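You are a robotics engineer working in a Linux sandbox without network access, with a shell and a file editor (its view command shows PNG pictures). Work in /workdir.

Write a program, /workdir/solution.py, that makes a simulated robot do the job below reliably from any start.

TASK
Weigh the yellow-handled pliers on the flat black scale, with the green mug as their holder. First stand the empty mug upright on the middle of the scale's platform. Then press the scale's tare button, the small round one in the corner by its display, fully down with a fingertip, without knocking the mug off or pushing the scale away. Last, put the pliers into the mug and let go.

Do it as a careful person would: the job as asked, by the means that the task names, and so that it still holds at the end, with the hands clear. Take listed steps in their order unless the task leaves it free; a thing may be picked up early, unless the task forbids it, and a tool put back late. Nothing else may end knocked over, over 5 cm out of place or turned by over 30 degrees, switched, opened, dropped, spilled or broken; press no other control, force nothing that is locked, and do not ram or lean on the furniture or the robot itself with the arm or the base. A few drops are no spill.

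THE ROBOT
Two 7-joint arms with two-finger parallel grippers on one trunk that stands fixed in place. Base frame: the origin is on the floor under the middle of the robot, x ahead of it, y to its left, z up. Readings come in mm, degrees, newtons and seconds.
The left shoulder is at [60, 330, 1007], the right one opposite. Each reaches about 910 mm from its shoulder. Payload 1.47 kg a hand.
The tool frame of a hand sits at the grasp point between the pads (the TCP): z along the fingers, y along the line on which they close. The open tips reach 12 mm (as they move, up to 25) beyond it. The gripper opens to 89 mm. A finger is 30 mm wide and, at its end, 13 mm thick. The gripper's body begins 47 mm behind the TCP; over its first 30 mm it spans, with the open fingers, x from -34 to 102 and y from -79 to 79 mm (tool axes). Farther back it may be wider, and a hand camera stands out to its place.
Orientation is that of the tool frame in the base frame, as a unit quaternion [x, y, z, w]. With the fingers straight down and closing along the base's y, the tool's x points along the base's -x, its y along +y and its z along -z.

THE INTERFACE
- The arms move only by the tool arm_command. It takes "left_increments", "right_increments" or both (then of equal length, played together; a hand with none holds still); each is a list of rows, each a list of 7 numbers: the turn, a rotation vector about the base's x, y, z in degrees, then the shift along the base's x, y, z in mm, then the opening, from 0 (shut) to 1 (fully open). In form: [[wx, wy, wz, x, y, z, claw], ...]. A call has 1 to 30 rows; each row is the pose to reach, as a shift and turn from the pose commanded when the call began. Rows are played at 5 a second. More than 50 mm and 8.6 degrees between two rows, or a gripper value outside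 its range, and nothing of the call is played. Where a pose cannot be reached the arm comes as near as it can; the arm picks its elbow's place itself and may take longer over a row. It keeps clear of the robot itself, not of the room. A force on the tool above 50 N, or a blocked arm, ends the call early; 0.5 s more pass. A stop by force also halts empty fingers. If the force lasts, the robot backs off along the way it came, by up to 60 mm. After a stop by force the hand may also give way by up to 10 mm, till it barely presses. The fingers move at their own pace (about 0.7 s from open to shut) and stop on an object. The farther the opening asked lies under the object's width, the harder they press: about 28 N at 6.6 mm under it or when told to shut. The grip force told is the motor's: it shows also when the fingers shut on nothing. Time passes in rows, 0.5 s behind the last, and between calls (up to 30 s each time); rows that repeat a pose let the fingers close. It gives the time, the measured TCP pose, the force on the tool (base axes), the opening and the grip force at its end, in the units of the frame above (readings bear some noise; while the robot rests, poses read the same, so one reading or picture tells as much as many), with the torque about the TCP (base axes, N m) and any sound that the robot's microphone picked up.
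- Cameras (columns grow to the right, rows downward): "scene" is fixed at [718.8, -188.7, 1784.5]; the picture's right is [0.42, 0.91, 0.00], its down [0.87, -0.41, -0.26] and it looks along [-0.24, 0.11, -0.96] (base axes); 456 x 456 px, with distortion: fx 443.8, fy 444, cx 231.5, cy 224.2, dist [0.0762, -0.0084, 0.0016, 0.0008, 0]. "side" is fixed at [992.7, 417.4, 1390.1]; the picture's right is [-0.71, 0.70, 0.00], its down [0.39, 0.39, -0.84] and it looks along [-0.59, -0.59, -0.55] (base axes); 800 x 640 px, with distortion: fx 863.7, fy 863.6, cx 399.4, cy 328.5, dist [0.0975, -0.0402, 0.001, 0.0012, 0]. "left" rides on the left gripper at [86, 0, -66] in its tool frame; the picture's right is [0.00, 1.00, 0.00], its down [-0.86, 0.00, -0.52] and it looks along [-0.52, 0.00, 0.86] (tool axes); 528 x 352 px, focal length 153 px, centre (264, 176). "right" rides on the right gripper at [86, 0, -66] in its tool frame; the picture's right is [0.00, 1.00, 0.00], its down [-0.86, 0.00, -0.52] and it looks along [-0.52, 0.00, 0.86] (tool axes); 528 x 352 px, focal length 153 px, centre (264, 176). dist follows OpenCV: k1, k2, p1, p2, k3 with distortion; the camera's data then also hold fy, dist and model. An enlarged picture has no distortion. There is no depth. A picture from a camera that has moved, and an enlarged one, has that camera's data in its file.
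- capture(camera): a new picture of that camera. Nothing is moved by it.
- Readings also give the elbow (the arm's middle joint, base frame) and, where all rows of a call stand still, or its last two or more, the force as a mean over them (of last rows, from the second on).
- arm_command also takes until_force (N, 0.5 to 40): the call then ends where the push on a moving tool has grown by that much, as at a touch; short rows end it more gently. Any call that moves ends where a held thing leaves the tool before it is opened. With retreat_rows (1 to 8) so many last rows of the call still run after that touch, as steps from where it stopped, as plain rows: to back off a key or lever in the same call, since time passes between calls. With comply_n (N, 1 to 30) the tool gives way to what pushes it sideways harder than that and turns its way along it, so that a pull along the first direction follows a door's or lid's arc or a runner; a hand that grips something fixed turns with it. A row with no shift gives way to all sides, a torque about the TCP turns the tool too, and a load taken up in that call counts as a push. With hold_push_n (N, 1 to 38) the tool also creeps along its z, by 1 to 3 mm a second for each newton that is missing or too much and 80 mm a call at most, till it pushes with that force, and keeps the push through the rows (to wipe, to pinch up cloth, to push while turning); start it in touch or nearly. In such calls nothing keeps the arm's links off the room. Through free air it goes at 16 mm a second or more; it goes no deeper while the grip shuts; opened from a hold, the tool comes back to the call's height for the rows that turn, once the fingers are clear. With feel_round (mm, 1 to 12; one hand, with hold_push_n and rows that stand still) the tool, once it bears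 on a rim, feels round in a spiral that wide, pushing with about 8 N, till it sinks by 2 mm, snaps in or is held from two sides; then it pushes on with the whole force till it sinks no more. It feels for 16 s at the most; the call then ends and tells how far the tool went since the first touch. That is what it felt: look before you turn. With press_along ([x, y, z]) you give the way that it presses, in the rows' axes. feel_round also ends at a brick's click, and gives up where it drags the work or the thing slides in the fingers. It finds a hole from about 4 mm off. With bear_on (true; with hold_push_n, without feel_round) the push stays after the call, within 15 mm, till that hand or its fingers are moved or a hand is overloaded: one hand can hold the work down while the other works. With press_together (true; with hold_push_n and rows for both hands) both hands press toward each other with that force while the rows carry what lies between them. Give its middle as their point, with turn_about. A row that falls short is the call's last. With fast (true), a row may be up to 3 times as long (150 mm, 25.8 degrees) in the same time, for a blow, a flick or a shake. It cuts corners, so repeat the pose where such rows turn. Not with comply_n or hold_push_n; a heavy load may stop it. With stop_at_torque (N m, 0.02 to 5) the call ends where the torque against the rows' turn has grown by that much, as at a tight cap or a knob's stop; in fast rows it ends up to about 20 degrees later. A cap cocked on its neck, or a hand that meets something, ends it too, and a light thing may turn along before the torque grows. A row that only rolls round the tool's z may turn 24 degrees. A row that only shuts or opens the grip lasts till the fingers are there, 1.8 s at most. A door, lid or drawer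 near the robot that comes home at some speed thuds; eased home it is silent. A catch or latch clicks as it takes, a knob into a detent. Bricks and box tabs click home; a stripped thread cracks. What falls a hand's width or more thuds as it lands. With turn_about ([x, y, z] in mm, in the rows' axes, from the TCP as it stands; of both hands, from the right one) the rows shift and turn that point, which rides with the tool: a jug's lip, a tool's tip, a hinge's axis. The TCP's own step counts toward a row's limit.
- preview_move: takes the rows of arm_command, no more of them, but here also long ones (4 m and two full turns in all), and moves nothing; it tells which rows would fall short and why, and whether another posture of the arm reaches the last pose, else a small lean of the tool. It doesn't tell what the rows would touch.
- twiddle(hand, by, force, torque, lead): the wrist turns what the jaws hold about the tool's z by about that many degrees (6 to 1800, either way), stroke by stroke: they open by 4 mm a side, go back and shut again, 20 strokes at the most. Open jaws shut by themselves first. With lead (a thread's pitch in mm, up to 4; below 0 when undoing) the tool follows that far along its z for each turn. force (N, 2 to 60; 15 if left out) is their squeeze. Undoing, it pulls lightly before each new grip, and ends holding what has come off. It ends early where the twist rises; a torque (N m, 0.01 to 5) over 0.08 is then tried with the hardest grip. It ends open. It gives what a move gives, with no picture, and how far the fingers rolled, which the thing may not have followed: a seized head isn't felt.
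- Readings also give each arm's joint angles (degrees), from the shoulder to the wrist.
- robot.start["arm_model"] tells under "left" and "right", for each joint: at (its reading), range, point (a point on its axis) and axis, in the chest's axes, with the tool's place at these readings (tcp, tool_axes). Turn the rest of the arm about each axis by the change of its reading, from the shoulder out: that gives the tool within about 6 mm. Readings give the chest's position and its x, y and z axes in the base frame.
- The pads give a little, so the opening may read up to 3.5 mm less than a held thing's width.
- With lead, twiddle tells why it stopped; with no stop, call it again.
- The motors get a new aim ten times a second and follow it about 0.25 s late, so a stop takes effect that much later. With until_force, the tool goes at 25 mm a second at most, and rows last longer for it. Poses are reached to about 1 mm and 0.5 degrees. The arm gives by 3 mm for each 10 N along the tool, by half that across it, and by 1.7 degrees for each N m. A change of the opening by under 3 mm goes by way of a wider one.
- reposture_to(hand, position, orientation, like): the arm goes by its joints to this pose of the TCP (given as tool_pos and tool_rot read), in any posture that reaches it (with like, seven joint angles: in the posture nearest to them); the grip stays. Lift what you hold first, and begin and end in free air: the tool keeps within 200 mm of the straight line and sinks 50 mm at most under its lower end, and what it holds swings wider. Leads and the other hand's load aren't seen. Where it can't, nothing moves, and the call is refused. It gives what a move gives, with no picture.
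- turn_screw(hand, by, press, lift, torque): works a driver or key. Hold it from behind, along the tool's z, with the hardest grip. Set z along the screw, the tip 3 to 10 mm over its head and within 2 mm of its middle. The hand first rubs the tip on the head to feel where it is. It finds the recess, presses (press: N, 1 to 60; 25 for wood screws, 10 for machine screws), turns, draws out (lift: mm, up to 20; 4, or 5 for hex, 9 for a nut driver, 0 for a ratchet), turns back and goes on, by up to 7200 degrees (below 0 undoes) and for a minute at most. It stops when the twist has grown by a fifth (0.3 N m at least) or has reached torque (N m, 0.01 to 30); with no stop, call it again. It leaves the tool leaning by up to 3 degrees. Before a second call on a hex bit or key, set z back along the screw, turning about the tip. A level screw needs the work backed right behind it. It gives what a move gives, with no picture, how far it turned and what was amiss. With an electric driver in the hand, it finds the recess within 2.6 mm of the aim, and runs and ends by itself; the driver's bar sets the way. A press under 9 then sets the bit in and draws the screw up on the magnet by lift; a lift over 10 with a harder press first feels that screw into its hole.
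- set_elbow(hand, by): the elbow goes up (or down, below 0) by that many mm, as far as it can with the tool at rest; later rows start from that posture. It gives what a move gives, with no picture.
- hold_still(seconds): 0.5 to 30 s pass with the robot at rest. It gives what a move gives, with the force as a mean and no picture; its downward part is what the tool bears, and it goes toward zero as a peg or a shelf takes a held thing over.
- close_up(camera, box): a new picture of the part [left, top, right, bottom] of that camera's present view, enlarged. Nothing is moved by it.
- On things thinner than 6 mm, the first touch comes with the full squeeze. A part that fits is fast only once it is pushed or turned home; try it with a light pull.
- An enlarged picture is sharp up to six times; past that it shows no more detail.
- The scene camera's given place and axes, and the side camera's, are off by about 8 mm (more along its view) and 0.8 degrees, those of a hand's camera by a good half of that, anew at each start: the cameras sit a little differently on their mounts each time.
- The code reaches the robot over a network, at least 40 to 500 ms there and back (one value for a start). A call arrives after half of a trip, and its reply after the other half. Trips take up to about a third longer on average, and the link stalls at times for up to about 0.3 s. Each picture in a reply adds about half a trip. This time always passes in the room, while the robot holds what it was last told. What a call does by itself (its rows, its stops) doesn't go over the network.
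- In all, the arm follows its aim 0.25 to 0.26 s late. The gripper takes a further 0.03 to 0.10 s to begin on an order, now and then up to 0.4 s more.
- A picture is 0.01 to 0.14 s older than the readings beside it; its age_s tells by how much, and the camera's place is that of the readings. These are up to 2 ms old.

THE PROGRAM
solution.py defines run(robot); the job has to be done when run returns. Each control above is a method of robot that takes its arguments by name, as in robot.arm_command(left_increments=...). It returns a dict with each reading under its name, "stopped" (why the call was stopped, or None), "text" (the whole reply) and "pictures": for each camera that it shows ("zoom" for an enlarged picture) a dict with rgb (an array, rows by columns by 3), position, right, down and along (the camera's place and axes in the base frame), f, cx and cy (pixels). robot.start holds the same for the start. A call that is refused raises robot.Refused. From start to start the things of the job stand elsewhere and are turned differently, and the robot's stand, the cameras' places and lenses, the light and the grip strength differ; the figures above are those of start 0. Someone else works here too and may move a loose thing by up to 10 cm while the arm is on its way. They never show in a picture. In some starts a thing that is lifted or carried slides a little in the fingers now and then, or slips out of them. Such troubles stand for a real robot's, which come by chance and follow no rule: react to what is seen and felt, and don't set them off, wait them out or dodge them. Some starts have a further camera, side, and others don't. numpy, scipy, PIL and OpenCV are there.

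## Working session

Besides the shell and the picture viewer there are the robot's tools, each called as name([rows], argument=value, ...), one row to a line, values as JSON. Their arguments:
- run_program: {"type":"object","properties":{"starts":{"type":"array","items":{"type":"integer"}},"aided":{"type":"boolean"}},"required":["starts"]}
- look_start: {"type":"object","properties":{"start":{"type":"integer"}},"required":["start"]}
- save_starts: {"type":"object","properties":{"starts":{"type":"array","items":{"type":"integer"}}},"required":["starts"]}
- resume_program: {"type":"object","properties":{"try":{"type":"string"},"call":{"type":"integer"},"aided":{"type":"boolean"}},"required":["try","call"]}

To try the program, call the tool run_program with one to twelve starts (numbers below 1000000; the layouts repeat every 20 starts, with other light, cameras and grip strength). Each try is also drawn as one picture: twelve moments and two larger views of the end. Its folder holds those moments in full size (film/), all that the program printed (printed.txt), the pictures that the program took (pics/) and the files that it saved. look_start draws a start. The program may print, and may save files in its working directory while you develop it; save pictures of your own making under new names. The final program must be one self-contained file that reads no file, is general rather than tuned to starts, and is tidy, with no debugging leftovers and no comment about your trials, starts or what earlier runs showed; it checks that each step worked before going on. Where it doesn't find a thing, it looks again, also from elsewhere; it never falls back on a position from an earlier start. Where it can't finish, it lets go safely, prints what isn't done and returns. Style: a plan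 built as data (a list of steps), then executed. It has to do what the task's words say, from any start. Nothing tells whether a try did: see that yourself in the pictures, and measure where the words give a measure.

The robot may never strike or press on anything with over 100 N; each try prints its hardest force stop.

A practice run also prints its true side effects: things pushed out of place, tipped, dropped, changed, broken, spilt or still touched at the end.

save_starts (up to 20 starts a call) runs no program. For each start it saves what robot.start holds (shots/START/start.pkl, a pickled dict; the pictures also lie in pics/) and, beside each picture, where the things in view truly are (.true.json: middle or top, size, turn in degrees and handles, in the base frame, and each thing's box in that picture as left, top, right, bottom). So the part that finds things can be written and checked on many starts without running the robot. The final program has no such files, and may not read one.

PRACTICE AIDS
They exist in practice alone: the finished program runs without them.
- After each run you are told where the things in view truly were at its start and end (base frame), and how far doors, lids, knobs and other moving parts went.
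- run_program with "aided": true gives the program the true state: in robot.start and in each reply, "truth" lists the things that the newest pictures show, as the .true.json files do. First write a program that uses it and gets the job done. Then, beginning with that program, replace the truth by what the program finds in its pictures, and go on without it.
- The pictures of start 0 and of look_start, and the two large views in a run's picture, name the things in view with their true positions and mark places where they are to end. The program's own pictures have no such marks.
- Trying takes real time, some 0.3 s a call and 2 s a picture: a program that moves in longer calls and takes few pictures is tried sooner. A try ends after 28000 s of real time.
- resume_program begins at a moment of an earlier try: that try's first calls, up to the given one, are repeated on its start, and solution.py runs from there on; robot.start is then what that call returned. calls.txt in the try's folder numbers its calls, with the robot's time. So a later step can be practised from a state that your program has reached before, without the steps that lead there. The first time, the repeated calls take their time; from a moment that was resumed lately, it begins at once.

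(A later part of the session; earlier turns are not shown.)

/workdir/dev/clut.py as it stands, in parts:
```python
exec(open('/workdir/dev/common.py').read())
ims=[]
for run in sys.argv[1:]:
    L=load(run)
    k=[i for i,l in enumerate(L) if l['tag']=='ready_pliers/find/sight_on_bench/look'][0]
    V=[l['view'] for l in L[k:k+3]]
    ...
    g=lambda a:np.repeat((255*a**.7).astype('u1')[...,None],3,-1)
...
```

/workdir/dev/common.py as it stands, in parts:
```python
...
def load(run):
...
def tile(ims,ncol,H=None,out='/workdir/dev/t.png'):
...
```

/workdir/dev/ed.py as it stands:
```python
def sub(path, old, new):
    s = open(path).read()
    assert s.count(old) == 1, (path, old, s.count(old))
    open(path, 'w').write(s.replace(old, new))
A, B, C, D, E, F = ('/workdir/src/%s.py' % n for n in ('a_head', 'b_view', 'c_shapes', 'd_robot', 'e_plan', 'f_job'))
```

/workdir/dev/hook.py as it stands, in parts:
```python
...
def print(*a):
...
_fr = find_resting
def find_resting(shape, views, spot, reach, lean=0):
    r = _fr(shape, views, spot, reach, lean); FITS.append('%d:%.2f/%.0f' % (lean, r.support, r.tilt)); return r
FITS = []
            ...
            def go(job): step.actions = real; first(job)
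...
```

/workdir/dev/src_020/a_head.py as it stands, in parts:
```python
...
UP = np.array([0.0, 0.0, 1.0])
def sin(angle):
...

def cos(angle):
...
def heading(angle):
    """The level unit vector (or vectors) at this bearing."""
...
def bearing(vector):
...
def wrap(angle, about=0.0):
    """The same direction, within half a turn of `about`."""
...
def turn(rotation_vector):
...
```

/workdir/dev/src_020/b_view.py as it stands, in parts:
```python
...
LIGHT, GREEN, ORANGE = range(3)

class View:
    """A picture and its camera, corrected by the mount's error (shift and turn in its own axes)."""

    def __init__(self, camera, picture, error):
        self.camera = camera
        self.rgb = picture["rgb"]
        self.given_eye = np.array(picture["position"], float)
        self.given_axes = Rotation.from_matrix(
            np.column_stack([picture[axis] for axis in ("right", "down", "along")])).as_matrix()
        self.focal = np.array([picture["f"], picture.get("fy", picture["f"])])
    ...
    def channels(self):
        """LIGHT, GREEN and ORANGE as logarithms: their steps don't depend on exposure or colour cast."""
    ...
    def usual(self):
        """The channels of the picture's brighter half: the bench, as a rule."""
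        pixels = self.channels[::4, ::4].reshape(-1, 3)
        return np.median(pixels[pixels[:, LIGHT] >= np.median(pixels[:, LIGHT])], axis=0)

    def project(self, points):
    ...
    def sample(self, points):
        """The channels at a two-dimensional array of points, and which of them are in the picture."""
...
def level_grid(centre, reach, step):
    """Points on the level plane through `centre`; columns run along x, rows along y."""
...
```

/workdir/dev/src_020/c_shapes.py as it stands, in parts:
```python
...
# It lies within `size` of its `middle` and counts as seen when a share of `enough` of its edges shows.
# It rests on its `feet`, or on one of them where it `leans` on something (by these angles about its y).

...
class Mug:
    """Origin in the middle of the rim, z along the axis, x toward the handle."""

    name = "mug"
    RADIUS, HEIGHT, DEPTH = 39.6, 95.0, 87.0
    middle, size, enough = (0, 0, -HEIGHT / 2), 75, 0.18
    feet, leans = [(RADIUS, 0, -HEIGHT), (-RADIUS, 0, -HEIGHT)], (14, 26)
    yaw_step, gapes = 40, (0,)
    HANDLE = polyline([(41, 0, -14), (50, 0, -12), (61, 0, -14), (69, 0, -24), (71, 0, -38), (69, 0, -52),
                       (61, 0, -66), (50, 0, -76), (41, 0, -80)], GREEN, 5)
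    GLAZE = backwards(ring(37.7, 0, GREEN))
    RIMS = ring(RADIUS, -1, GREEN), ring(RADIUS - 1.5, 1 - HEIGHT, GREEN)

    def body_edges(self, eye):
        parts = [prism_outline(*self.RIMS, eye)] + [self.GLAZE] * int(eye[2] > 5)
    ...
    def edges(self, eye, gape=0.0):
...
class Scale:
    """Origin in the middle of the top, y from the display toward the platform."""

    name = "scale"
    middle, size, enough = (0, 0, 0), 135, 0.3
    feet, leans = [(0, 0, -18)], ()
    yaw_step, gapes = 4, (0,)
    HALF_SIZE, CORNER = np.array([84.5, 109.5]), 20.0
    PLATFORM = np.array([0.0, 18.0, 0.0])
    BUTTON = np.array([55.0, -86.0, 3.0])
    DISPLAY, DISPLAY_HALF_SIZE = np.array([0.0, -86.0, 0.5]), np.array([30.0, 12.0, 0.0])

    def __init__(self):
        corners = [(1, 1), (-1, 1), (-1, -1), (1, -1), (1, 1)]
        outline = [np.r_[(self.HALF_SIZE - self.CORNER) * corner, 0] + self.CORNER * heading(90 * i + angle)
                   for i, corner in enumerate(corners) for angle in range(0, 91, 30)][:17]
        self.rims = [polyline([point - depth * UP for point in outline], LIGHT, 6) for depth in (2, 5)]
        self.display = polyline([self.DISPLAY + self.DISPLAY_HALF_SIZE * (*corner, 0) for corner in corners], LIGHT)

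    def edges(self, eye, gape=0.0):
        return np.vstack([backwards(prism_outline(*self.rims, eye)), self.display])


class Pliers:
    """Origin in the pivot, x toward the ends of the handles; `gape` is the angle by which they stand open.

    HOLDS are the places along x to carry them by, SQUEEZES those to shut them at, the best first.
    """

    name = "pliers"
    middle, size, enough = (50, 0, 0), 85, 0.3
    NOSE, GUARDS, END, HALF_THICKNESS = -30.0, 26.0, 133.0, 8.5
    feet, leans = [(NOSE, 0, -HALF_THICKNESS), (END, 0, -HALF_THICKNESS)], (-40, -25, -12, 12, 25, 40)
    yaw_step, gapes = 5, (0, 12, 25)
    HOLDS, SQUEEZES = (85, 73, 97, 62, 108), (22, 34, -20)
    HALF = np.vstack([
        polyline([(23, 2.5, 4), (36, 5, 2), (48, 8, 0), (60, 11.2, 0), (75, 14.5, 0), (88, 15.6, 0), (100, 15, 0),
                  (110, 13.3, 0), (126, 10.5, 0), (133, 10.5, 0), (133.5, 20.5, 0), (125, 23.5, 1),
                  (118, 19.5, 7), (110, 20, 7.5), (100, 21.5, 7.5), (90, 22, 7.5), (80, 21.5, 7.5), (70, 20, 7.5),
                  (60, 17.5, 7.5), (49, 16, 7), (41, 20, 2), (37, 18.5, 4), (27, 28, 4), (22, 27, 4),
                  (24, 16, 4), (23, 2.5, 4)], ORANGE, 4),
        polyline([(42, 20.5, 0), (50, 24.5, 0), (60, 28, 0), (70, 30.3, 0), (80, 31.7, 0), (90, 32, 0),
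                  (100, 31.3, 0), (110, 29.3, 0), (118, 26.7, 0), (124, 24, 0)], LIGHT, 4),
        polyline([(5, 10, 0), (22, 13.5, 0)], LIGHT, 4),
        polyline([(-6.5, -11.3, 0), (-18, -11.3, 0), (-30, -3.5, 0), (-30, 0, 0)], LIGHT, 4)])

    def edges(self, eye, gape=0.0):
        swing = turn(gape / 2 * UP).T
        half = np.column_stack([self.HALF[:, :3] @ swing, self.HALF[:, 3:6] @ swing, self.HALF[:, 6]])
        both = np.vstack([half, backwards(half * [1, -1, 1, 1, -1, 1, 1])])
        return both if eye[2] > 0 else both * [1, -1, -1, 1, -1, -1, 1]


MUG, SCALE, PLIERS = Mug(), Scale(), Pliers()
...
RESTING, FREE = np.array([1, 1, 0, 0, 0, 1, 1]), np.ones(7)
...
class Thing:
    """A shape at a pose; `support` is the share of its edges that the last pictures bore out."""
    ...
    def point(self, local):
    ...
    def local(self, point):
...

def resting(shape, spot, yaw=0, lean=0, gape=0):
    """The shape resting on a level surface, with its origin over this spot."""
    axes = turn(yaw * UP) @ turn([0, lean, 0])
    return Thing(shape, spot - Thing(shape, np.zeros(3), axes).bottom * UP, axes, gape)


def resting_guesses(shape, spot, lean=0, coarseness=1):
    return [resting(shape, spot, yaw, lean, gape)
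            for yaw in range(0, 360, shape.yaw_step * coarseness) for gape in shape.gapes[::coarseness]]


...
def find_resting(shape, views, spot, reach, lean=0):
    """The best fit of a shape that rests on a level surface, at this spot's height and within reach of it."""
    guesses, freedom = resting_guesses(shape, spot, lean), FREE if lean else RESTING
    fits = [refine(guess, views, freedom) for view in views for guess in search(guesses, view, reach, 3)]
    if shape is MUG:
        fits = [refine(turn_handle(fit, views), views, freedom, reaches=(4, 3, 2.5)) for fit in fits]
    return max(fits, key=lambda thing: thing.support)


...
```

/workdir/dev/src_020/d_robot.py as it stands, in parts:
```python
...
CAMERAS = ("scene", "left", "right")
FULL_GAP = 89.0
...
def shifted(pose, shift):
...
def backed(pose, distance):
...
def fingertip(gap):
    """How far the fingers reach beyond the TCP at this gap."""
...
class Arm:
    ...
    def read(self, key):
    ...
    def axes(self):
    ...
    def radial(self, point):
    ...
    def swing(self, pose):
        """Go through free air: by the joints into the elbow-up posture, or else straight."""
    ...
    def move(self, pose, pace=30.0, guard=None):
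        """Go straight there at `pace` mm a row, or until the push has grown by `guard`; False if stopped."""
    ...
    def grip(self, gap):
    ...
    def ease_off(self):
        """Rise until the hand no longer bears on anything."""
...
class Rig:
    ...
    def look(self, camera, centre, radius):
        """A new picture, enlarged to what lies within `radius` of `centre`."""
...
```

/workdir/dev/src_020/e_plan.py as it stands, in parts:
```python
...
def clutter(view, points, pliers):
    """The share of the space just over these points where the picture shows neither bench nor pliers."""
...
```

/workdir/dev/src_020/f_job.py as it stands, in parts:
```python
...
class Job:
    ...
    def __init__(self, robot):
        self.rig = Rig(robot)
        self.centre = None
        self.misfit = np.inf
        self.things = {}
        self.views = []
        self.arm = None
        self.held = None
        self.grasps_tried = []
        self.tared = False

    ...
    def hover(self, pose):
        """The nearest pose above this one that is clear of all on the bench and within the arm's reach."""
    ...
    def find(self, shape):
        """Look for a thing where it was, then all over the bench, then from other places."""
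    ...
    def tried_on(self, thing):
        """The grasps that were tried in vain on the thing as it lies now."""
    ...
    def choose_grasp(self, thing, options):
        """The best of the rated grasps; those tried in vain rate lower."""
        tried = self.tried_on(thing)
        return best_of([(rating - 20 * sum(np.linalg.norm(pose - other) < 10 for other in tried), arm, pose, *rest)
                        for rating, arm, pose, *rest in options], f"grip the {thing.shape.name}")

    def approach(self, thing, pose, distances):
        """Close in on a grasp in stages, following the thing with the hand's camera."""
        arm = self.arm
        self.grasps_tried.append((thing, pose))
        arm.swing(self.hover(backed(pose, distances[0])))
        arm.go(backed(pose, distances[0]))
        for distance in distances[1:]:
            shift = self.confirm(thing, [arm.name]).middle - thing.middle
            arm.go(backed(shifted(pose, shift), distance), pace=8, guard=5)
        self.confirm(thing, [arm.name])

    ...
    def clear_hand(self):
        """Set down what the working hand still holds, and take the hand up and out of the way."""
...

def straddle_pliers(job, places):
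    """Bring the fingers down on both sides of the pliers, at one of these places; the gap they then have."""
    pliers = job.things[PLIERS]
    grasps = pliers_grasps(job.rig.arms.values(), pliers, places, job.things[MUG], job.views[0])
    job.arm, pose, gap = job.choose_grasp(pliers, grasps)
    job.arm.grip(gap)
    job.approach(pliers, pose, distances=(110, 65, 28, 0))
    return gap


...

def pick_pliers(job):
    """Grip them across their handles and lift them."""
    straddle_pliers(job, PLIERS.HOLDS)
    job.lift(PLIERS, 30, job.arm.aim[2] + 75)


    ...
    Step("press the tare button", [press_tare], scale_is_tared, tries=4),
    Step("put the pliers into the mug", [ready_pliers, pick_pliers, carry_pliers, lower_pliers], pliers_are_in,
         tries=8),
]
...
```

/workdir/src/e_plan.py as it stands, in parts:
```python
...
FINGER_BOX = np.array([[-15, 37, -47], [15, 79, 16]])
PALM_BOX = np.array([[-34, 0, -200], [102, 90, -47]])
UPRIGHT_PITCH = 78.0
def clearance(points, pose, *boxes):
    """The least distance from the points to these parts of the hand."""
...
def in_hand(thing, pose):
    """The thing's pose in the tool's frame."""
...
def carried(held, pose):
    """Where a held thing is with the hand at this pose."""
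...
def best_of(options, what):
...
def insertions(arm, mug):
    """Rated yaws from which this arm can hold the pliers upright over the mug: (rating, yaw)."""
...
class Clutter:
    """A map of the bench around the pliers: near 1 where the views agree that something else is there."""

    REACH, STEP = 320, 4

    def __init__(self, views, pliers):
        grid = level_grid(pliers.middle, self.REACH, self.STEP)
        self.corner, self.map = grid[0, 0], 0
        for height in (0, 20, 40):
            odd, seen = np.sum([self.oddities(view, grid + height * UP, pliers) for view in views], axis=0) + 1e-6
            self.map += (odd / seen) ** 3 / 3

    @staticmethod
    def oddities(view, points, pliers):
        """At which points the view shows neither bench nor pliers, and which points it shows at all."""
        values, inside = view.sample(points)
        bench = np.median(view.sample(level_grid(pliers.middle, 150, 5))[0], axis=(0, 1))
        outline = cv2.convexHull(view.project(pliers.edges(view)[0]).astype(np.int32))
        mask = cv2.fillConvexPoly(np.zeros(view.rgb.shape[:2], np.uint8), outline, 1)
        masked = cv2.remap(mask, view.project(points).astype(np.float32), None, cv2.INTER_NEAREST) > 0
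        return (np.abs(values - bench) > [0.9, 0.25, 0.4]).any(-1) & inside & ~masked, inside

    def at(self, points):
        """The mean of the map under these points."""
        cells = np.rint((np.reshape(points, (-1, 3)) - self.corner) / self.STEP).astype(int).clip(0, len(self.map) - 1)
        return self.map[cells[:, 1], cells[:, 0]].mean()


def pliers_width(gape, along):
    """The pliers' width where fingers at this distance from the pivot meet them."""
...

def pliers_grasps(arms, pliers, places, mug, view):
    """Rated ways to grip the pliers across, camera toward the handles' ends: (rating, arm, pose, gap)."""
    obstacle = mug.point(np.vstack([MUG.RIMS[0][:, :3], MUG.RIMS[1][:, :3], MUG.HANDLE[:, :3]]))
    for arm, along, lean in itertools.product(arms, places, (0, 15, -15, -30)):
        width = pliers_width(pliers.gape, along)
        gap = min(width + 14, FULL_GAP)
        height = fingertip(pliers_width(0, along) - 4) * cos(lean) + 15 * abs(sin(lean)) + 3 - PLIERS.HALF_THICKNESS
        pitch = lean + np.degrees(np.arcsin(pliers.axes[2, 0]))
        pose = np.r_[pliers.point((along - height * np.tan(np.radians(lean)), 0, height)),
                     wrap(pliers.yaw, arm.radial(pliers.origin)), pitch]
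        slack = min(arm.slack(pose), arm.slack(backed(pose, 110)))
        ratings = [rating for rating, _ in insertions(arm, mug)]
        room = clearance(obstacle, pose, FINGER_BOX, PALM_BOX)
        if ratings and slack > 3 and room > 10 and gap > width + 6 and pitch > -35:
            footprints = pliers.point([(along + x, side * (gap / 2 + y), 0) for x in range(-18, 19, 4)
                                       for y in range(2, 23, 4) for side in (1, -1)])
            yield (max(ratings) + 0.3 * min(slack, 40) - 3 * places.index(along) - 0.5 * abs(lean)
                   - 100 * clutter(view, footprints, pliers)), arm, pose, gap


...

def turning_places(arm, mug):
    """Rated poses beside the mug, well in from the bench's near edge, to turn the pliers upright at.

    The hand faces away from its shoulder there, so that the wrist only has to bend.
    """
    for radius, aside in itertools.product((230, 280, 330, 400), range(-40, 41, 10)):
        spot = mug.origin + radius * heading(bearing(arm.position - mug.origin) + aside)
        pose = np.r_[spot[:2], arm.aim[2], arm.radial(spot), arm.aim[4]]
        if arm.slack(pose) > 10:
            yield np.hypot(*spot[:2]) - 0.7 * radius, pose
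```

View /workdir/dev/t.png

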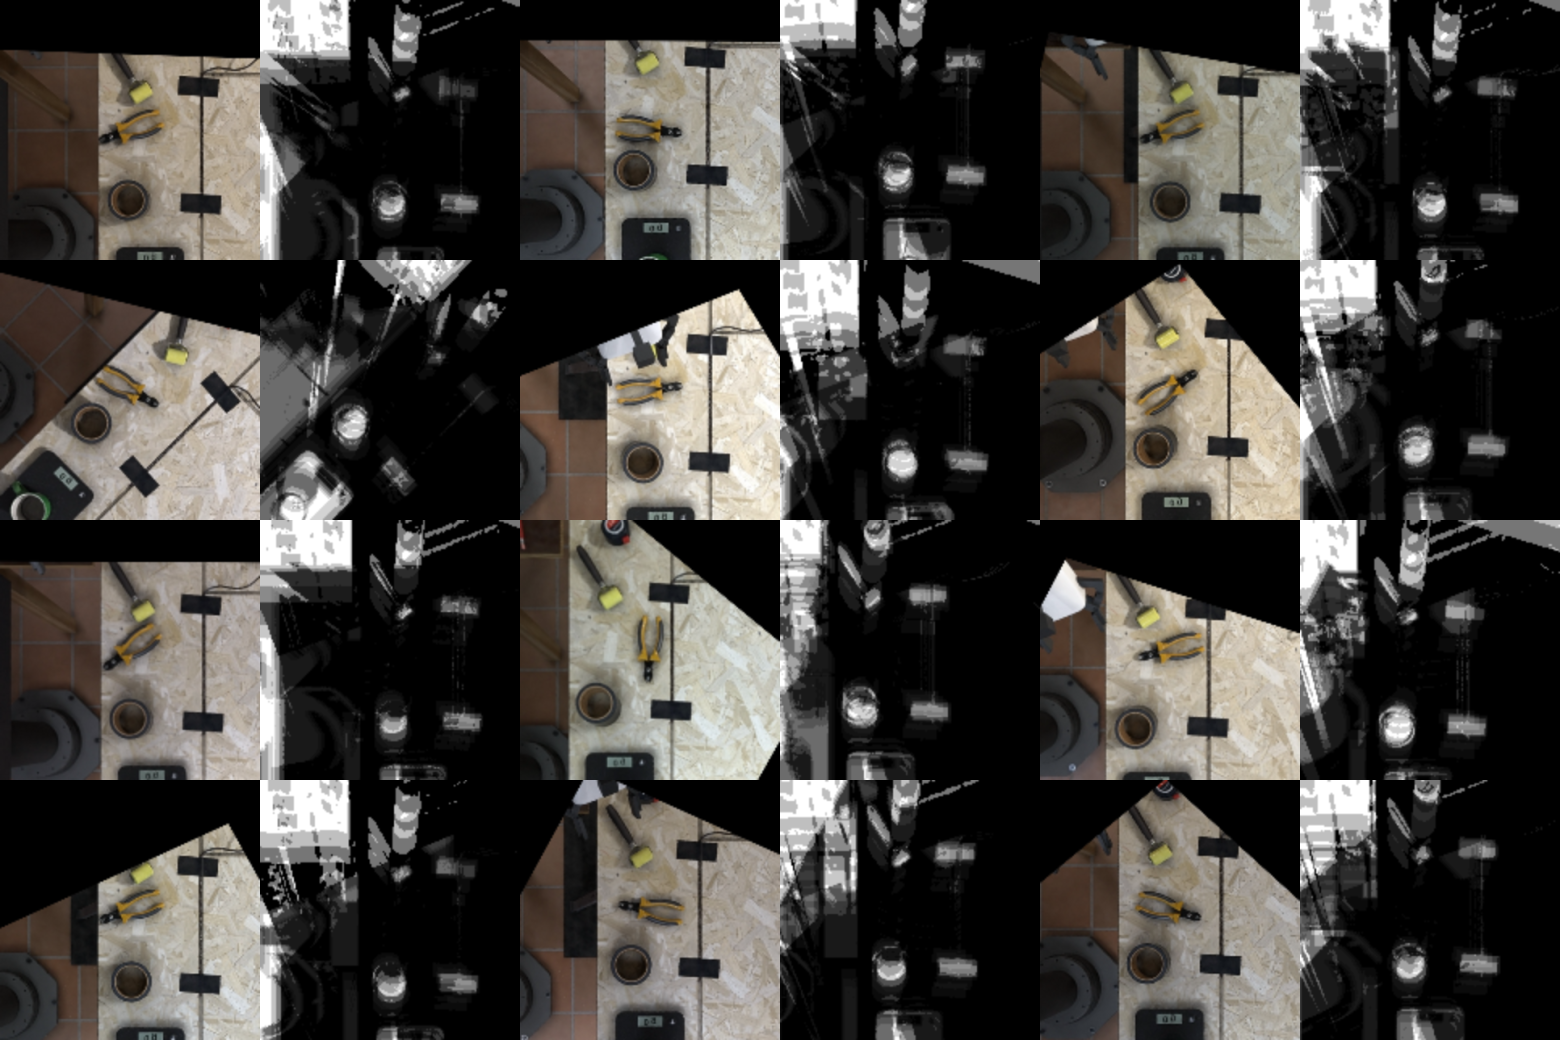

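```bash
cd /workdir; cat > dev/clut2.py <<'E'
exec(open('/workdir/dev/common.py').read())
np.set_printoptions(precision=2)
for run in sys.argv[1:]:
    L=load(run)
    k=[i for i,l in enumerate(L) if l['tag']=='ready_pliers/find/sight_on_bench/look'][0]
    sc=[f for l in L for f in l['fits'] if f[0]=='scale'][-1]; S=Thing(SCALE,sc[1],sc[2])
    n,o,R,g,s=[l for l in L[k:] if l['fits']][0]['fits'][-1]; p=Thing(PLIERS,o,R,g)
    W=lambda x,y,z:S.point((x-580,y-100,z-818))
    for l in L[k:k+3]:
        v=l['view']; px=v.sample(level_grid(p.middle,150,5))[0].reshape(-1,3); ref=np.median(px[px[:,0]>=np.median(px[:,0])],axis=0)
        def d(c,r):
            a,i=v.sample(level_grid(c,r,3)); a=(a-ref)[i]
            if not len(a): return '      -      '
            q=np.linalg.norm(a/[.9,.25,.4],axis=1); return '%.2f/%.2f/%.2f'%tuple(np.percentile(q,[10,50,90]))
        print(run[-4:],l['cam'][0],'bench',d(W(770,-260,808),50),'shade',d(W(490,-440,808),12),'floor',d(W(380,-260,808),60),'roll',d(W(532,-124,828),30),'wheel',d(W(558,-389,816),9),'scale',d(W(520,40,812),15))
E
python3 dev/clut2.py 021_start2015 021_start2018 021_start2035 021_start2013 020_start2000 020_start2003 020_start2006 020_start2011 021_start2016 021_start2055
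```

```text
2015 s bench 0.08/0.13/0.19 shade 0.03/0.39/0.71 floor 1.12/1.45/1.56 roll 1.13/1.54/1.83 wheel 1.24/1.32/1.43 scale 1.62/1.66/1.68
2015 l bench 0.07/0.13/0.18 shade 0.28/0.65/0.96 floor 0.80/1.07/1.33 roll 0.78/1.46/1.85 wheel 1.06/1.18/1.28 scale 1.64/1.67/1.73
2015 r bench 0.10/0.15/0.20 shade       -       floor 0.81/1.14/1.51 roll 0.83/1.82/2.34 wheel 1.26/1.37/1.53 scale 0.71/0.76/0.96
2018 s bench 0.06/0.11/0.16 shade 0.08/0.13/0.51 floor 0.82/1.12/1.38 roll 0.97/1.47/1.81 wheel 1.30/1.37/1.46 scale 1.55/1.60/1.64
2018 l bench 0.06/0.11/0.15 shade 0.27/0.58/0.84 floor 0.59/0.90/1.22 roll 0.74/1.50/1.78 wheel 1.18/1.24/1.34 scale 1.58/1.62/1.67
2018 r bench 0.06/0.11/0.16 shade       -       floor 0.52/0.96/1.66 roll 0.87/1.92/2.25 wheel       -       scale 0.61/0.64/0.68
2035 s bench 0.07/0.13/0.19 shade 0.07/0.17/0.55 floor 1.23/1.35/1.86 roll 1.06/1.55/1.81 wheel 1.27/1.33/1.44 scale 1.64/1.68/1.72
2035 l bench 0.08/0.14/0.20 shade 0.19/0.52/0.89 floor 0.56/0.94/1.25 roll 0.64/1.45/1.82 wheel 1.09/1.20/1.26 scale 1.61/1.64/1.67
2035 r bench 0.07/0.13/0.17 shade       -       floor 0.95/1.21/1.75 roll 1.03/1.79/2.14 wheel 1.29/1.35/1.47 scale 0.76/0.82/1.02
2013 s bench 0.06/0.12/0.20 shade 0.03/0.34/0.84 floor 1.18/1.50/1.69 roll 1.24/1.64/1.91 wheel 1.23/1.31/1.38 scale 1.64/1.67/1.70
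2013 l bench 0.08/0.14/0.21 shade 0.04/0.65/0.88 floor 0.88/1.22/1.67 roll 0.83/1.69/2.05 wheel 1.23/1.30/1.34 scale 0.27/0.46/1.51
2013 r bench 0.07/0.12/0.20 shade 0.03/0.67/1.02 floor 1.18/1.50/1.94 roll 0.98/2.09/2.49 wheel 0.52/1.02/1.38 scale 1.76/1.79/1.83
2000 s bench 0.06/0.11/0.15 shade 0.41/0.42/0.44 floor 1.31/1.87/2.07 roll 1.22/1.71/2.02 wheel 1.01/1.22/1.25 scale 1.53/1.60/1.66
2000 l bench 0.05/0.11/0.16 shade 0.15/0.47/0.76 floor 0.43/0.78/1.11 roll 0.61/1.56/1.84 wheel 1.03/1.08/1.19 scale 1.49/1.53/1.56
2000 r bench 0.07/0.12/0.17 shade       -       floor 1.09/1.29/1.82 roll 1.06/1.78/2.09 wheel 1.29/1.32/1.33 scale 0.58/0.60/0.86
2003 s bench 0.06/0.11/0.16 shade 0.05/0.10/0.58 floor 1.16/1.39/1.86 roll 1.15/1.67/1.96 wheel 0.96/1.26/1.41 scale 1.65/1.68/1.72
2003 l bench 0.07/0.11/0.16 shade 0.26/0.60/0.90 floor 0.58/0.91/1.23 roll 0.66/1.52/1.80 wheel 1.14/1.23/1.30 scale 1.60/1.64/1.69
2003 r bench 0.07/0.12/0.16 shade       -       floor 1.00/1.25/1.78 roll 0.96/1.78/2.14 wheel 1.26/1.35/1.39 scale 0.60/0.62/0.71
2006 s bench 0.08/0.14/0.21 shade 0.03/0.14/0.40 floor 0.92/1.33/1.44 roll 0.84/1.45/1.72 wheel 1.22/1.29/1.38 scale 1.57/1.62/1.68
2006 l bench 0.07/0.14/0.20 shade 0.16/0.40/0.68 floor 0.76/1.06/1.26 roll 0.79/1.36/1.74 wheel 1.13/1.23/1.31 scale 1.58/1.63/1.68
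2006 r bench 0.08/0.13/0.17 shade       -       floor 0.51/0.95/1.44 roll 0.75/1.86/2.30 wheel 1.27/1.34/1.43 scale 0.46/0.53/0.56
2011 s bench 0.04/0.08/0.15 shade 0.22/0.48/0.72 floor 1.34/1.62/1.77 roll 0.93/1.52/1.92 wheel 1.30/1.37/1.49 scale 1.74/1.78/1.83
2011 l bench 0.04/0.07/0.13 shade 0.43/0.74/0.96 floor 1.04/1.33/1.56 roll 0.91/1.47/1.80 wheel 1.25/1.33/1.42 scale 1.76/1.79/1.83
2011 r bench 0.04/0.08/0.15 shade       -       floor 0.97/1.32/1.92 roll 1.03/2.06/2.59 wheel 1.42/1.42/1.42 scale 0.59/0.60/0.68
2016 s bench 0.05/0.09/0.15 shade 0.07/0.12/0.63 floor 1.17/1.40/1.69 roll 1.27/1.72/2.10 wheel 1.10/1.26/1.41 scale 1.68/1.71/1.74
2016 l bench 0.05/0.08/0.14 shade 0.20/0.64/0.92 floor 0.70/1.04/1.33 roll 0.79/1.53/2.07 wheel 1.04/1.20/1.33 scale 1.66/1.69/1.73
2016 r bench 0.06/0.10/0.16 shade       -       floor 0.95/1.22/1.77 roll 0.99/1.95/2.31 wheel 1.30/1.37/1.53 scale 0.95/0.98/1.20
2055 s bench 0.09/0.15/0.21 shade       -       floor 1.32/1.52/2.02 roll 0.97/1.63/2.01 wheel 1.29/1.36/1.48 scale 1.66/1.69/1.73
2055 l bench 0.09/0.16/0.21 shade 0.22/0.59/0.84 floor 0.71/1.05/1.31 roll 0.71/1.36/1.67 wheel 1.09/1.21/1.27 scale 1.66/1.69/1.72
2055 r bench 0.09/0.15/0.21 shade       -       floor 0.87/1.16/1.50 roll 0.93/1.83/2.30 wheel 1.29/1.39/1.56 scale 0.87/0.96/1.13
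```

```bash
cd /workdir; python3 - <<'E'
exec(open('/workdir/dev/ed.py').read())
s=open(E).read()
a=s.index('    @staticmethod\n    def oddities'); b=s.index('    def at(self, points)')
s=s[:a]+'''    @staticmethod
    def oddities(view, points, pliers):
        """How unlike both bench and pliers the view is at these points, and which of them it shows at all."""
        bench = brighter_half(view.sample(level_grid(pliers.middle, 150, 5))[0])
        outline = cv2.convexHull(view.project(pliers.edges(view)[0]).astype(np.int32))
        mask = cv2.fillConvexPoly(np.zeros(view.rgb.shape[:2], np.uint8), outline, 1)
        masked = cv2.remap(mask, view.project(points).astype(np.float32), None, cv2.INTER_NEAREST) > 0
        values, inside = view.sample(points)
        odd = np.clip(np.linalg.norm((values - bench) / [0.45, 0.125, 0.2], axis=-1) - 1, 0, 1)
        return odd * (inside & ~masked), inside

'''+s[b:]
open(E,'w').write(s)
sub(B,'''        """The channels of the picture's brighter half: the bench, as a rule."""
        pixels = self.channels[::4, ::4].reshape(-1, 3)
        return np.median(pixels[pixels[:, LIGHT] >= np.median(pixels[:, LIGHT])], axis=0)
''','''        return brighter_half(self.channels[::4, ::4])
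''')
sub(B,'''class View:
''','''def brighter_half(values):
    """The typical channels of the brighter half of these pixels: those of the bench, as a rule."""
    pixels = values.reshape(-1, 3)
    return np.median(pixels[pixels[:, LIGHT] >= np.median(pixels[:, LIGHT])], axis=0)


class View:
''')
E
python3 dev/clut.py 021_start2015 021_start2018 021_start2035 021_start2013 020_start2000 020_start2003 020_start2006 020_start2011 021_start2016 021_start2055 021_start2012 021_start2014
```

```text
0.07764172554016113
```

View /workdir/dev/t.png

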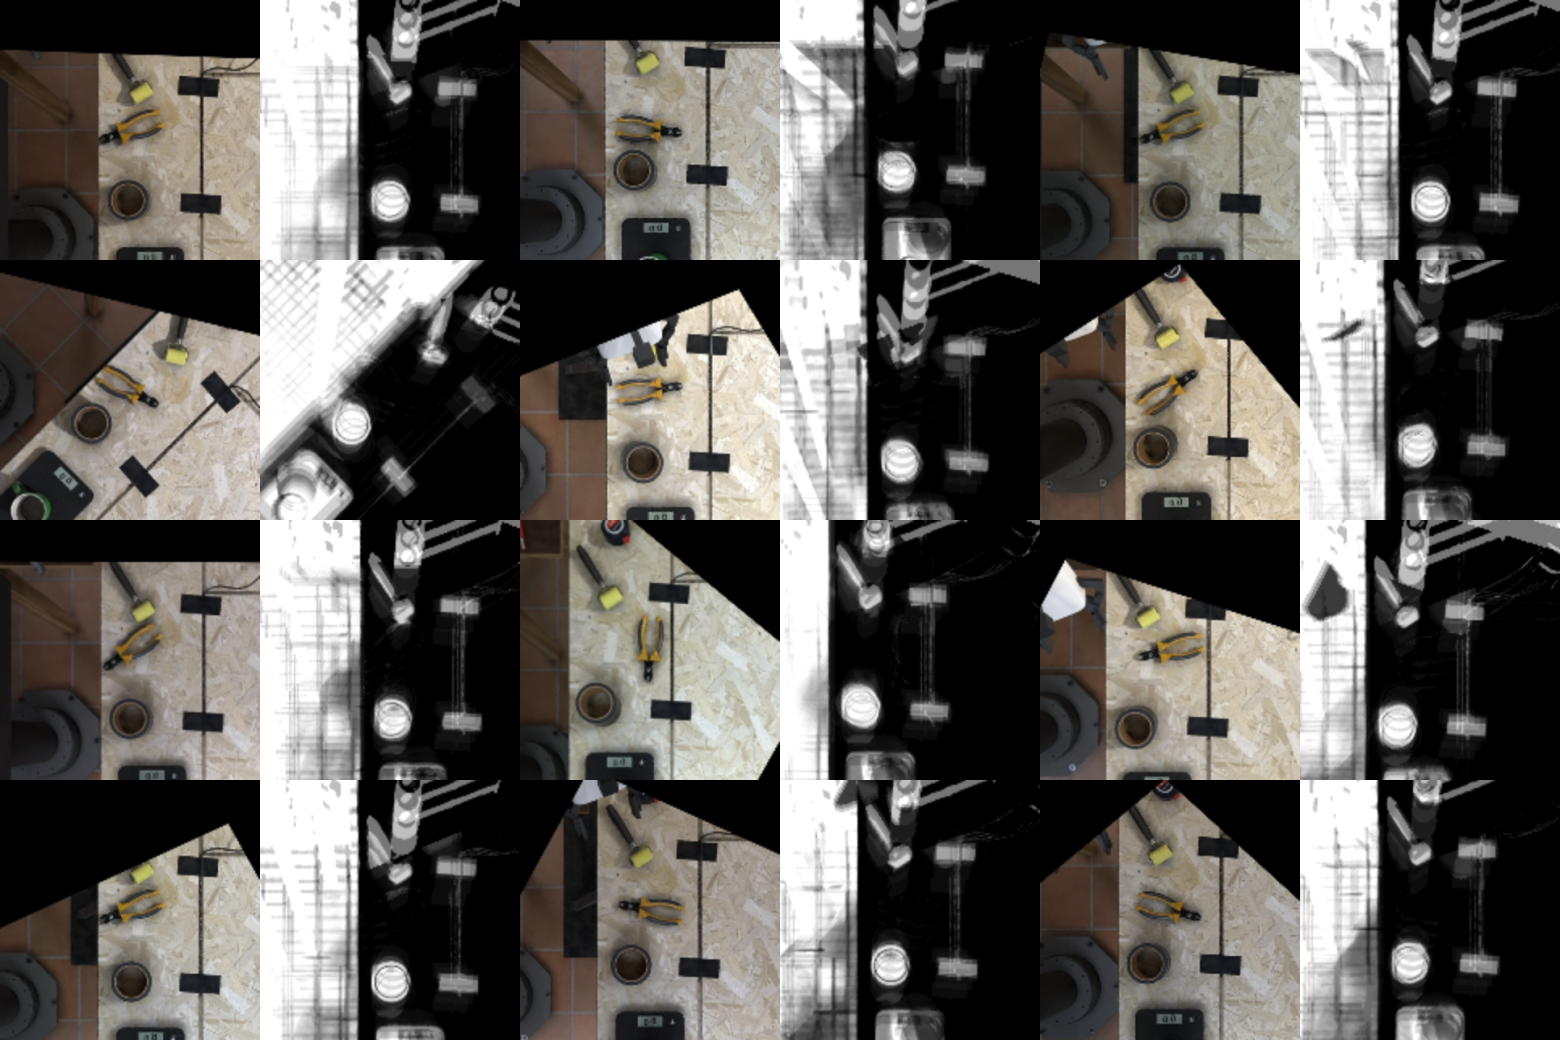

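```bash
cd /workdir; python3 - <<'E'
exec(open('/workdir/dev/ed.py').read())
# shapes: leans about x and y
sub(C,"(by these angles about its y).","(by these angles about its x and y).")
sub(C,"feet, leans = [(RADIUS, 0, -HEIGHT), (-RADIUS, 0, -HEIGHT)], (14, 26)","feet, leans = [(RADIUS, 0, -HEIGHT), (-RADIUS, 0, -HEIGHT)], [(0, 14), (0, 26)]")
sub(C,"feet, leans = [(0, 0, -18)], ()","feet, leans = [(0, 0, -18)], []")
sub(C,"""    feet, leans = [(NOSE, 0, -HALF_THICKNESS), (END, 0, -HALF_THICKNESS)], (-40, -25, -12, 12, 25, 40)
""","""    feet = [(NOSE, 0, -HALF_THICKNESS), (END, 0, -HALF_THICKNESS), (90, 32, 0), (90, -32, 0)]
    leans = [(0, -40), (0, -25), (0, -12), (0, 12), (0, 25), (0, 40), (-50, 0), (50, 0), (90, 0)]
""")
sub(C,"def resting(shape, spot, yaw=0, lean=0, gape=0):","def resting(shape, spot, yaw=0, lean=(0, 0), gape=0):")
sub(C,"turn([0, lean, 0])","turn([*lean, 0])")
sub(C,"def resting_guesses(shape, spot, lean=0, coarseness=1):","def resting_guesses(shape, spot, lean=(0, 0), coarseness=1):")
sub(C,"def find_resting(shape, views, spot, reach, lean=0):","def find_resting(shape, views, spot, reach, lean=(0, 0)):")
sub(C,"FREE if lean else RESTING","FREE if any(lean) else RESTING")

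s=open(E).read()
a=s.index('def pliers_grasps(')
s=s[:a]+'''def room_beside(mug, pose):
    """How far the hand at this pose keeps from the mug."""
    return clearance(mug.point(np.vstack([*MUG.RIMS, MUG.HANDLE])[:, :3]), pose, FINGER_BOX, PALM_BOX)


def pliers_grasps(arms, pliers, places, mug, clutter):
    """Rated ways to grip the pliers across, camera toward the handles' ends: (rating, arm, pose, gap)."""
    for arm, along, lean in itertools.product(arms, places, (0, 15, -15, -30)):
        width = pliers_width(pliers.gape, along)
        gap = min(width + 12, FULL_GAP)
        height = fingertip(pliers_width(0, along) - 4) * cos(lean) + 15 * abs(sin(lean)) + 3 - PLIERS.HALF_THICKNESS
        pitch = lean + np.degrees(np.arcsin(pliers.axes[2, 0]))
        pose = np.r_[pliers.point((along - height * np.tan(np.radians(lean)), 0, height)),
                     wrap(pliers.yaw, arm.radial(pliers.origin)), pitch]
        slack = min(arm.slack(pose), arm.slack(backed(pose, 110)))
        ratings = [rating for rating, _ in insertions(arm, mug)]
        if ratings and slack > 3 and room_beside(mug, pose) > 10 and gap > width + 6 and pitch > -35:
            footprints = pliers.point([(along + x, side * (gap / 2 + y), 0) for x in range(-18, 19, 4)
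                                       for y in range(2, 27, 4) for side in (1, -1)])
            yield (max(ratings) + 0.3 * min(slack, 40) - 3 * places.index(along) - 0.5 * abs(lean)
                   - 60 * np.sqrt(clutter.at(footprints))), arm, pose, gap


def pliers_pushes(arms, pliers, mug, clutter):
    """Rated ways to push a raised handle over the lower one with the shut fingers: (rating, arm, pose, shift)."""
    for arm, along, side in itertools.product(arms, PLIERS.HOLDS, (90, -90)):
        half, way = pliers_width(pliers.gape, along) / 2 - 8, heading(pliers.yaw + side)
        lower, upper = sorted(pliers.point([(along, half, 0), (along, -half, 0)]), key=lambda point: point[2])
        pose = np.r_[upper - 35 * way + (fingertip(0) - 8) * UP, wrap(pliers.yaw, arm.radial(upper)), 0]
        shift = ((lower - upper) @ way + 60) * way
        ends = backed(pose, 60), pose, shifted(pose, shift)
        slack = min(map(arm.slack, ends))
        if (abs(pliers.axes[2, 1]) > sin(18) and shift @ way > 48 and slack > 3
                and min(room_beside(mug, end) for end in ends) > 10):
            yield (0.05 * min(slack, 60) - PLIERS.HOLDS.index(along) - 100 * clutter.at(level_grid(pose[:3], 20, 4))
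                   - 100 * clutter.at(level_grid(pliers.middle + shift, 60, 8))), arm, pose, shift


def pliers_slides(arms, pliers, clutter):
    """Rated shifts that make room around the pliers and bring them within easy reach: (rating, shift)."""
    for length, angle in itertools.product((0, 25, 50, 80), range(0, 360, 30)):
        moved = replace(pliers, origin=pliers.origin + length * heading(angle))
        slack = max(arm.slack(np.r_[moved.point((PLIERS.HOLDS[0], 0, 0)), 0, 0]) for arm in arms)
        yield (min(0.4 * slack, 0.1 * slack, 6) - 0.03 * length - 100 * clutter.at(moved.point(PLIERS.ROOM)),
               moved.origin - pliers.origin)


def turning_places(arm, held, mug, clutter):
    """Rated poses beside the mug to turn the pliers upright at, with free bench there and on the way: (rating, pose).

    The hand faces away from its shoulder there, so that the wrist only has to bend.
    """
    for radius, aside in itertools.product(range(230, 471, 30), range(-40, 41, 8)):
        spot = mug.origin + radius * heading(bearing(arm.position - mug.origin) + aside)
        pose = np.r_[spot[:2], arm.aim[2], arm.radial(spot), arm.aim[4]]
        slack = min(arm.slack(pose), arm.slack(np.r_[pose[:4], UPRIGHT_PITCH]))
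        if slack > 10:
            way = [carried(held, passed).point(PLIERS.ROOM) for passed in np.linspace(arm.aim, pose, 6)]
            yield (0.05 * min(slack, 60) - 0.01 * radius - 100 * clutter.at(way)
                   - 50 * clutter.at(level_grid(spot, 140, 8))), pose
'''
open(E,'w').write(s)
sub(C,'''    HOLDS, SQUEEZES = (85, 73, 97, 62, 108), (22, 34, -20)
''','''    HOLDS, SQUEEZES = (85, 73, 97, 62, 108), (22, 34, -20)
    ROOM = [(x, y, 0) for x in range(-35, 140, 8) for y in range(-64, 65, 8)]
''')
sub(C,'''those to shut them at, the best first.
''','''those to shut them at, the best first.
    ROOM is the patch of bench that they and the fingers around them need.
''')
s=open(F).read()
a=s.index('def straddle_pliers('); b=s.index('def pick_pliers(')
s=s[:a]+'''def survey_pliers(job):
    """Find them, and map what is around them."""
    pliers = job.find(PLIERS)
    job.clutter = Clutter([job.rig.look(camera, pliers.middle, Clutter.REACH) for camera in CAMERAS], pliers)


def flatten_pliers(job):
    """While they stand on edge or have one handle up on something, push them over."""
    for _ in range(3):
        pliers = job.things[PLIERS]
        pushes = list(pliers_pushes(job.rig.arms.values(), pliers, job.things[MUG], job.clutter))
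        if not pushes:
            return
        job.arm, pose, shift = job.choose_grasp(pliers, pushes)
        job.arm.grip(0)
        job.arm.swing(job.hover(pose))
        job.arm.go(backed(pose, 60))
        job.arm.go(pose, pace=8, guard=5)
        job.arm.move(shifted(pose, shift), pace=8, guard=5)
        job.clear_hand()
        survey_pliers(job)


def straddle_pliers(job, places):
    """Bring the fingers down on both sides of the pliers, at one of these places; the gap they then have."""
    pliers = job.things[PLIERS]
    grasps = pliers_grasps(job.rig.arms.values(), pliers, places, job.things[MUG], job.clutter)
    job.arm, pose, gap = job.choose_grasp(pliers, grasps)
    job.arm.grip(gap)
    job.approach(pliers, pose, distances=(110, 65, 28, 0))
    return gap


def ready_pliers(job):
    """If they can't be held by their handles as they lie, squeeze them shut and slide them to a better place."""
    arms, pliers = job.rig.arms.values(), job.things[PLIERS]
    holds = pliers_grasps(arms, pliers, PLIERS.HOLDS, job.things[MUG], job.clutter)
    if pliers.gape > 9 or not any(holds) or job.tried_on(pliers):
        slide, = best_of(pliers_slides(arms, pliers, job.clutter), "slide the pliers")
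        gap = straddle_pliers(job, PLIERS.SQUEEZES + PLIERS.HOLDS)
        job.arm.grip(0)
        job.arm.ease_off()
        job.arm.move(shifted(job.arm.aim, slide), pace=8, guard=8)
        job.arm.grip(gap)
        job.clear_hand()
        survey_pliers(job)


'''+s[b:]
open(F,'w').write(s)
sub(F,"turning_places(arm, mug)","turning_places(arm, job.held, mug, job.clutter)")
sub(F,'''[ready_pliers, pick_pliers, carry_pliers, lower_pliers], pliers_are_in,
         tries=8),''','''
         [survey_pliers, flatten_pliers, ready_pliers, pick_pliers, carry_pliers, lower_pliers], pliers_are_in,
         tries=10),''')
sub(F,'''"put the pliers into the mug", \n''','''"put the pliers into the mug",\n''')
sub(F,'''        self.views = []
        self.arm = None''','''        self.views = []
        self.clutter = None
        self.arm = None''')
sub(F,'''        """The best of the rated grasps; those tried in vain rate lower."""
        tried = self.tried_on(thing)
        return best_of([(rating - 20 * sum(np.linalg.norm(pose - other) < 10 for other in tried), arm, pose, *rest)
                        for rating, arm, pose, *rest in options], f"grip the {thing.shape.name}")
''','''        """The best of the rated grasps, now noted as tried; those tried in vain before rate lower."""
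        tried = self.tried_on(thing)
        choice = best_of([(rating - 20 * sum(np.linalg.norm(pose - other) < 10 for other in tried), arm, pose, *rest)
                          for rating, arm, pose, *rest in options], f"grip the {thing.shape.name}")
        self.grasps_tried.append((thing, choice[1]))
        return choice
''')
sub(F,'''        self.grasps_tried.append((thing, pose))
''','')
sub('/workdir/dev/hook.py',"def find_resting(shape, views, spot, reach, lean=0):","def find_resting(shape, views, spot, reach, lean=(0, 0)):")
sub('/workdir/dev/hook.py',"'%d:%.2f/%.0f' % (lean, r.support, r.tilt)","'%d,%d:%.2f/%.0f' % (*lean, r.support, r.tilt)")
E
cat > dev/plan.py <<'E'
exec(open('/workdir/dev/common.py').read())
class A(Arm):
    def __init__(s,name): s.name=name; s.side=1 if name=='left' else -1; s.shoulder=np.array([60,330*s.side,1007.])
    position=property(lambda s:s.aim[:3])
ARMS=[A('left'),A('right')]
ims=[]
for run in sys.argv[1:]:
    L=load(run)
    k=[i for i,l in enumerate(L) if 'pliers/find/sight_on_bench/look' in l['tag']][0]
    V=[l['view'] for l in L[k:k+3]]
    p=Thing(PLIERS,*[l for l in L[k:] if l['fits']][0]['fits'][-1][1:])
    mug=Thing(MUG,*[f for l in L[:k] for f in l['fits'] if f[0]=='mug'][-1][1:])
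    c=Clutter(V,p); t=time.time()
    opts=list(pliers_grasps(ARMS,p,PLIERS.HOLDS,mug,c)); arm,pose,gap=best_of(opts,'')
    held=in_hand(p,pose); arm.aim=shifted(pose,75*UP)
    b,=best_of(turning_places(arm,held,mug,c),''); sl,=best_of(pliers_slides(ARMS,p,c),'')
    cl=[c.at(p.point([(along + x, side * (gap / 2 + y), 0) for x in range(-18, 19, 4) for y in range(2, 27, 4) for side in (1, -1)])) for along in PLIERS.HOLDS]
    print(run,arm.name[0],'along %.0f'%p.local(pose[:3])[0],pose,'->',b,'slide',sl[:2],' '.join('%.3f'%x for x in cl),'%.1fs'%(time.time()-t))
    G=level_grid(p.middle,320,2); im=cv2.remap(V[0].rgb,V[0].project(G).astype('f4'),None,cv2.INTER_LINEAR)[:,:,::-1].copy()
    for q in np.linspace(arm.aim,b,4):
        e=((carried(held,q).point([(-30,0,0),(133,0,0)])-G[0,0])[:,:2]/2).astype(int); cv2.arrowedLine(im,tuple(e[1]),tuple(e[0]),(0,0,255),1)
    ims.append(im)
tile(ims,6,260)
E
python3 dev/plan.py $(ls runs | grep -E '^02[01]_')
```

```text
020_start2000 r along 85 [ 520.9 -344.1  823.2  172.4    0. ] -> [ 721.8 -253.4  898.2    6.6    0. ] slide [0. 0.] 0.007 0.012 0.002 0.017 0.001 0.3s
020_start2001 r along 85 [ 632.2 -268.2  823.1   28.6    0. ] -> [ 721.1 -203.5  898.1   10.8    0. ] slide [-12.5  21.7] 0.004 0.005 0.005 0.005 0.006 0.3s
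020_start2002 r along 85 [ 626.8 -251.2  823.1    7.8    0. ] -> [ 717.8 -202.3  898.1   11.     0. ] slide [0. 0.] 0.003 0.003 0.003 0.002 0.002 0.3s
020_start2003 r along 85 [ 534.4 -241.2  822.9  145.6    0. ] -> [ 697.8 -278.2  897.9    4.6    0. ] slide [  0. -25.] 0.007 0.003 0.031 0.002 0.080 0.5s
020_start2004 r along 85 [ 555.9 -247.7  822.5 -120.2    0. ] -> [ 714.1 -189.4  897.5   12.1    0. ] slide [25.  0.] 0.001 0.001 0.001 0.001 0.001 0.5s
020_start2005 r along 85 [ 611.4 -303.3  822.1    2.1    0. ] -> [ 704.3 -259.7  897.1    6.2    0. ] slide [0. 0.] 0.001 0.001 0.002 0.002 0.002 0.4s
020_start2006 r along 85 [ 551.6 -266.7  822.8  -36.6    0. ] -> [ 700.7 -160.   897.8   14.9    0. ] slide [43.3 25. ] 0.018 0.008 0.098 0.003 0.190 0.6s
020_start2007 r along 85 [ 615.  -282.   822.6    4.6    0. ] -> [ 702.2 -162.1  897.6   14.6    0. ] slide [ 0. 50.] 0.001 0.005 0.003 0.032 0.020 0.5s
020_start2008 r along 85 [ 555.5 -297.8  823.4 -120.4    0. ] -> [ 713.8 -242.5  898.4    7.6    0. ] slide [0. 0.] 0.001 0.002 0.001 0.002 0.001 0.4s
020_start2009 r along 85 [ 604.6 -269.4  821.5   -0.1    0. ] -> [ 695.1 -165.   896.5   14.6    0. ] slide [ 0. 25.] 0.001 0.015 0.000 0.061 0.001 0.4s
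020_start2010 r along 85 [ 487.1 -257.   823.2  173.1    0. ] -> [ 688.  -216.8  898.2   10.2    0. ] slide [ 21.7 -12.5] 0.003 0.005 0.027 0.008 0.159 0.4s
020_start2011 r along 85 [ 655.4 -297.8  822.9  -86.9    0. ] -> [ 689.4 -212.8  897.9   10.5    0. ] slide [-21.7 -12.5] 0.029 0.023 0.032 0.024 0.036 0.5s
021_start2012 r along 85 [ 614.6 -255.6  822.3    9.7    0. ] -> [ 707.4 -212.1  897.3   10.3    0. ] slide [0. 0.] 0.002 0.001 0.002 0.001 0.003 0.5s
021_start2013 r along 90 [559.3 146.4 825.9 208.7 -15. ] -> [531.   84.5 900.9  41.3 -15. ] slide [25.  0.] 0.016 0.009 0.029 0.005 0.075 0.4s
021_start2014 r along 85 [ 546.7 -312.6  822.8 -164.5    0. ] -> [ 713.6 -318.3  897.8    1.     0. ] slide [0. 0.] 0.009 0.007 0.010 0.005 0.008 0.4s
021_start2015 r along 62 [ 540.2 -304.6  822.6  -20.6    0. ] -> [ 690.8 -218.   897.6   10.1    0. ] slide [21.7 12.5] 0.089 0.048 0.119 0.011 0.123 0.5s
021_start2016 r along 73 [ 633.8 -366.3  822.3  -13.8    0. ] -> [ 717.4 -258.2  897.3    6.2    0. ] slide [-21.7  12.5] 0.014 0.002 0.042 0.001 0.073 0.3s
021_start2017 r along 73 [ 541.3 -294.4  823.  -141.1    0. ] -> [ 710.6 -274.8  898.     4.8    0. ] slide [0. 0.] 0.020 0.007 0.047 0.003 0.072 0.5s
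021_start2018 r along 85 [ 527.8 -230.9  822.7  185.2    0. ] -> [ 719.  -204.7  897.7   10.8    0. ] slide [  0. -25.] 0.116 0.129 0.085 0.111 0.057 0.4s
021_start2019 r along 85 [ 582.2 -233.8  823.2  168.4    0. ] -> [ 678.7 -215.7  898.2   10.5    0. ] slide [-12.5 -21.7] 0.002 0.001 0.006 0.001 0.030 0.5s
021_start2035 r along 62 [ 539.7 -303.9  823.3  -20.5    0. ] -> [ 690.7 -215.7  898.3   10.3    0. ] slide [21.7 12.5] 0.088 0.047 0.117 0.010 0.119 0.4s
021_start2046 r along 73 [ 542.4 -260.   824.   -36.7    0. ] -> [ 703.5 -192.8  899.    12.     0. ] slide [50.  0.] 0.036 0.013 0.129 0.004 0.209 0.5s
021_start2047 r along 85 [ 616.2 -282.   823.5    4.5    0. ] -> [ 703.6 -162.6  898.5   14.6    0. ] slide [ 0. 50.] 0.001 0.003 0.004 0.029 0.016 0.6s
021_start2055 r along 62 [ 540.3 -303.9  823.5  -20.4    0. ] -> [ 701.2 -244.2  898.5    7.6    0. ] slide [21.7 12.5] 0.096 0.056 0.124 0.015 0.111 0.6s
```

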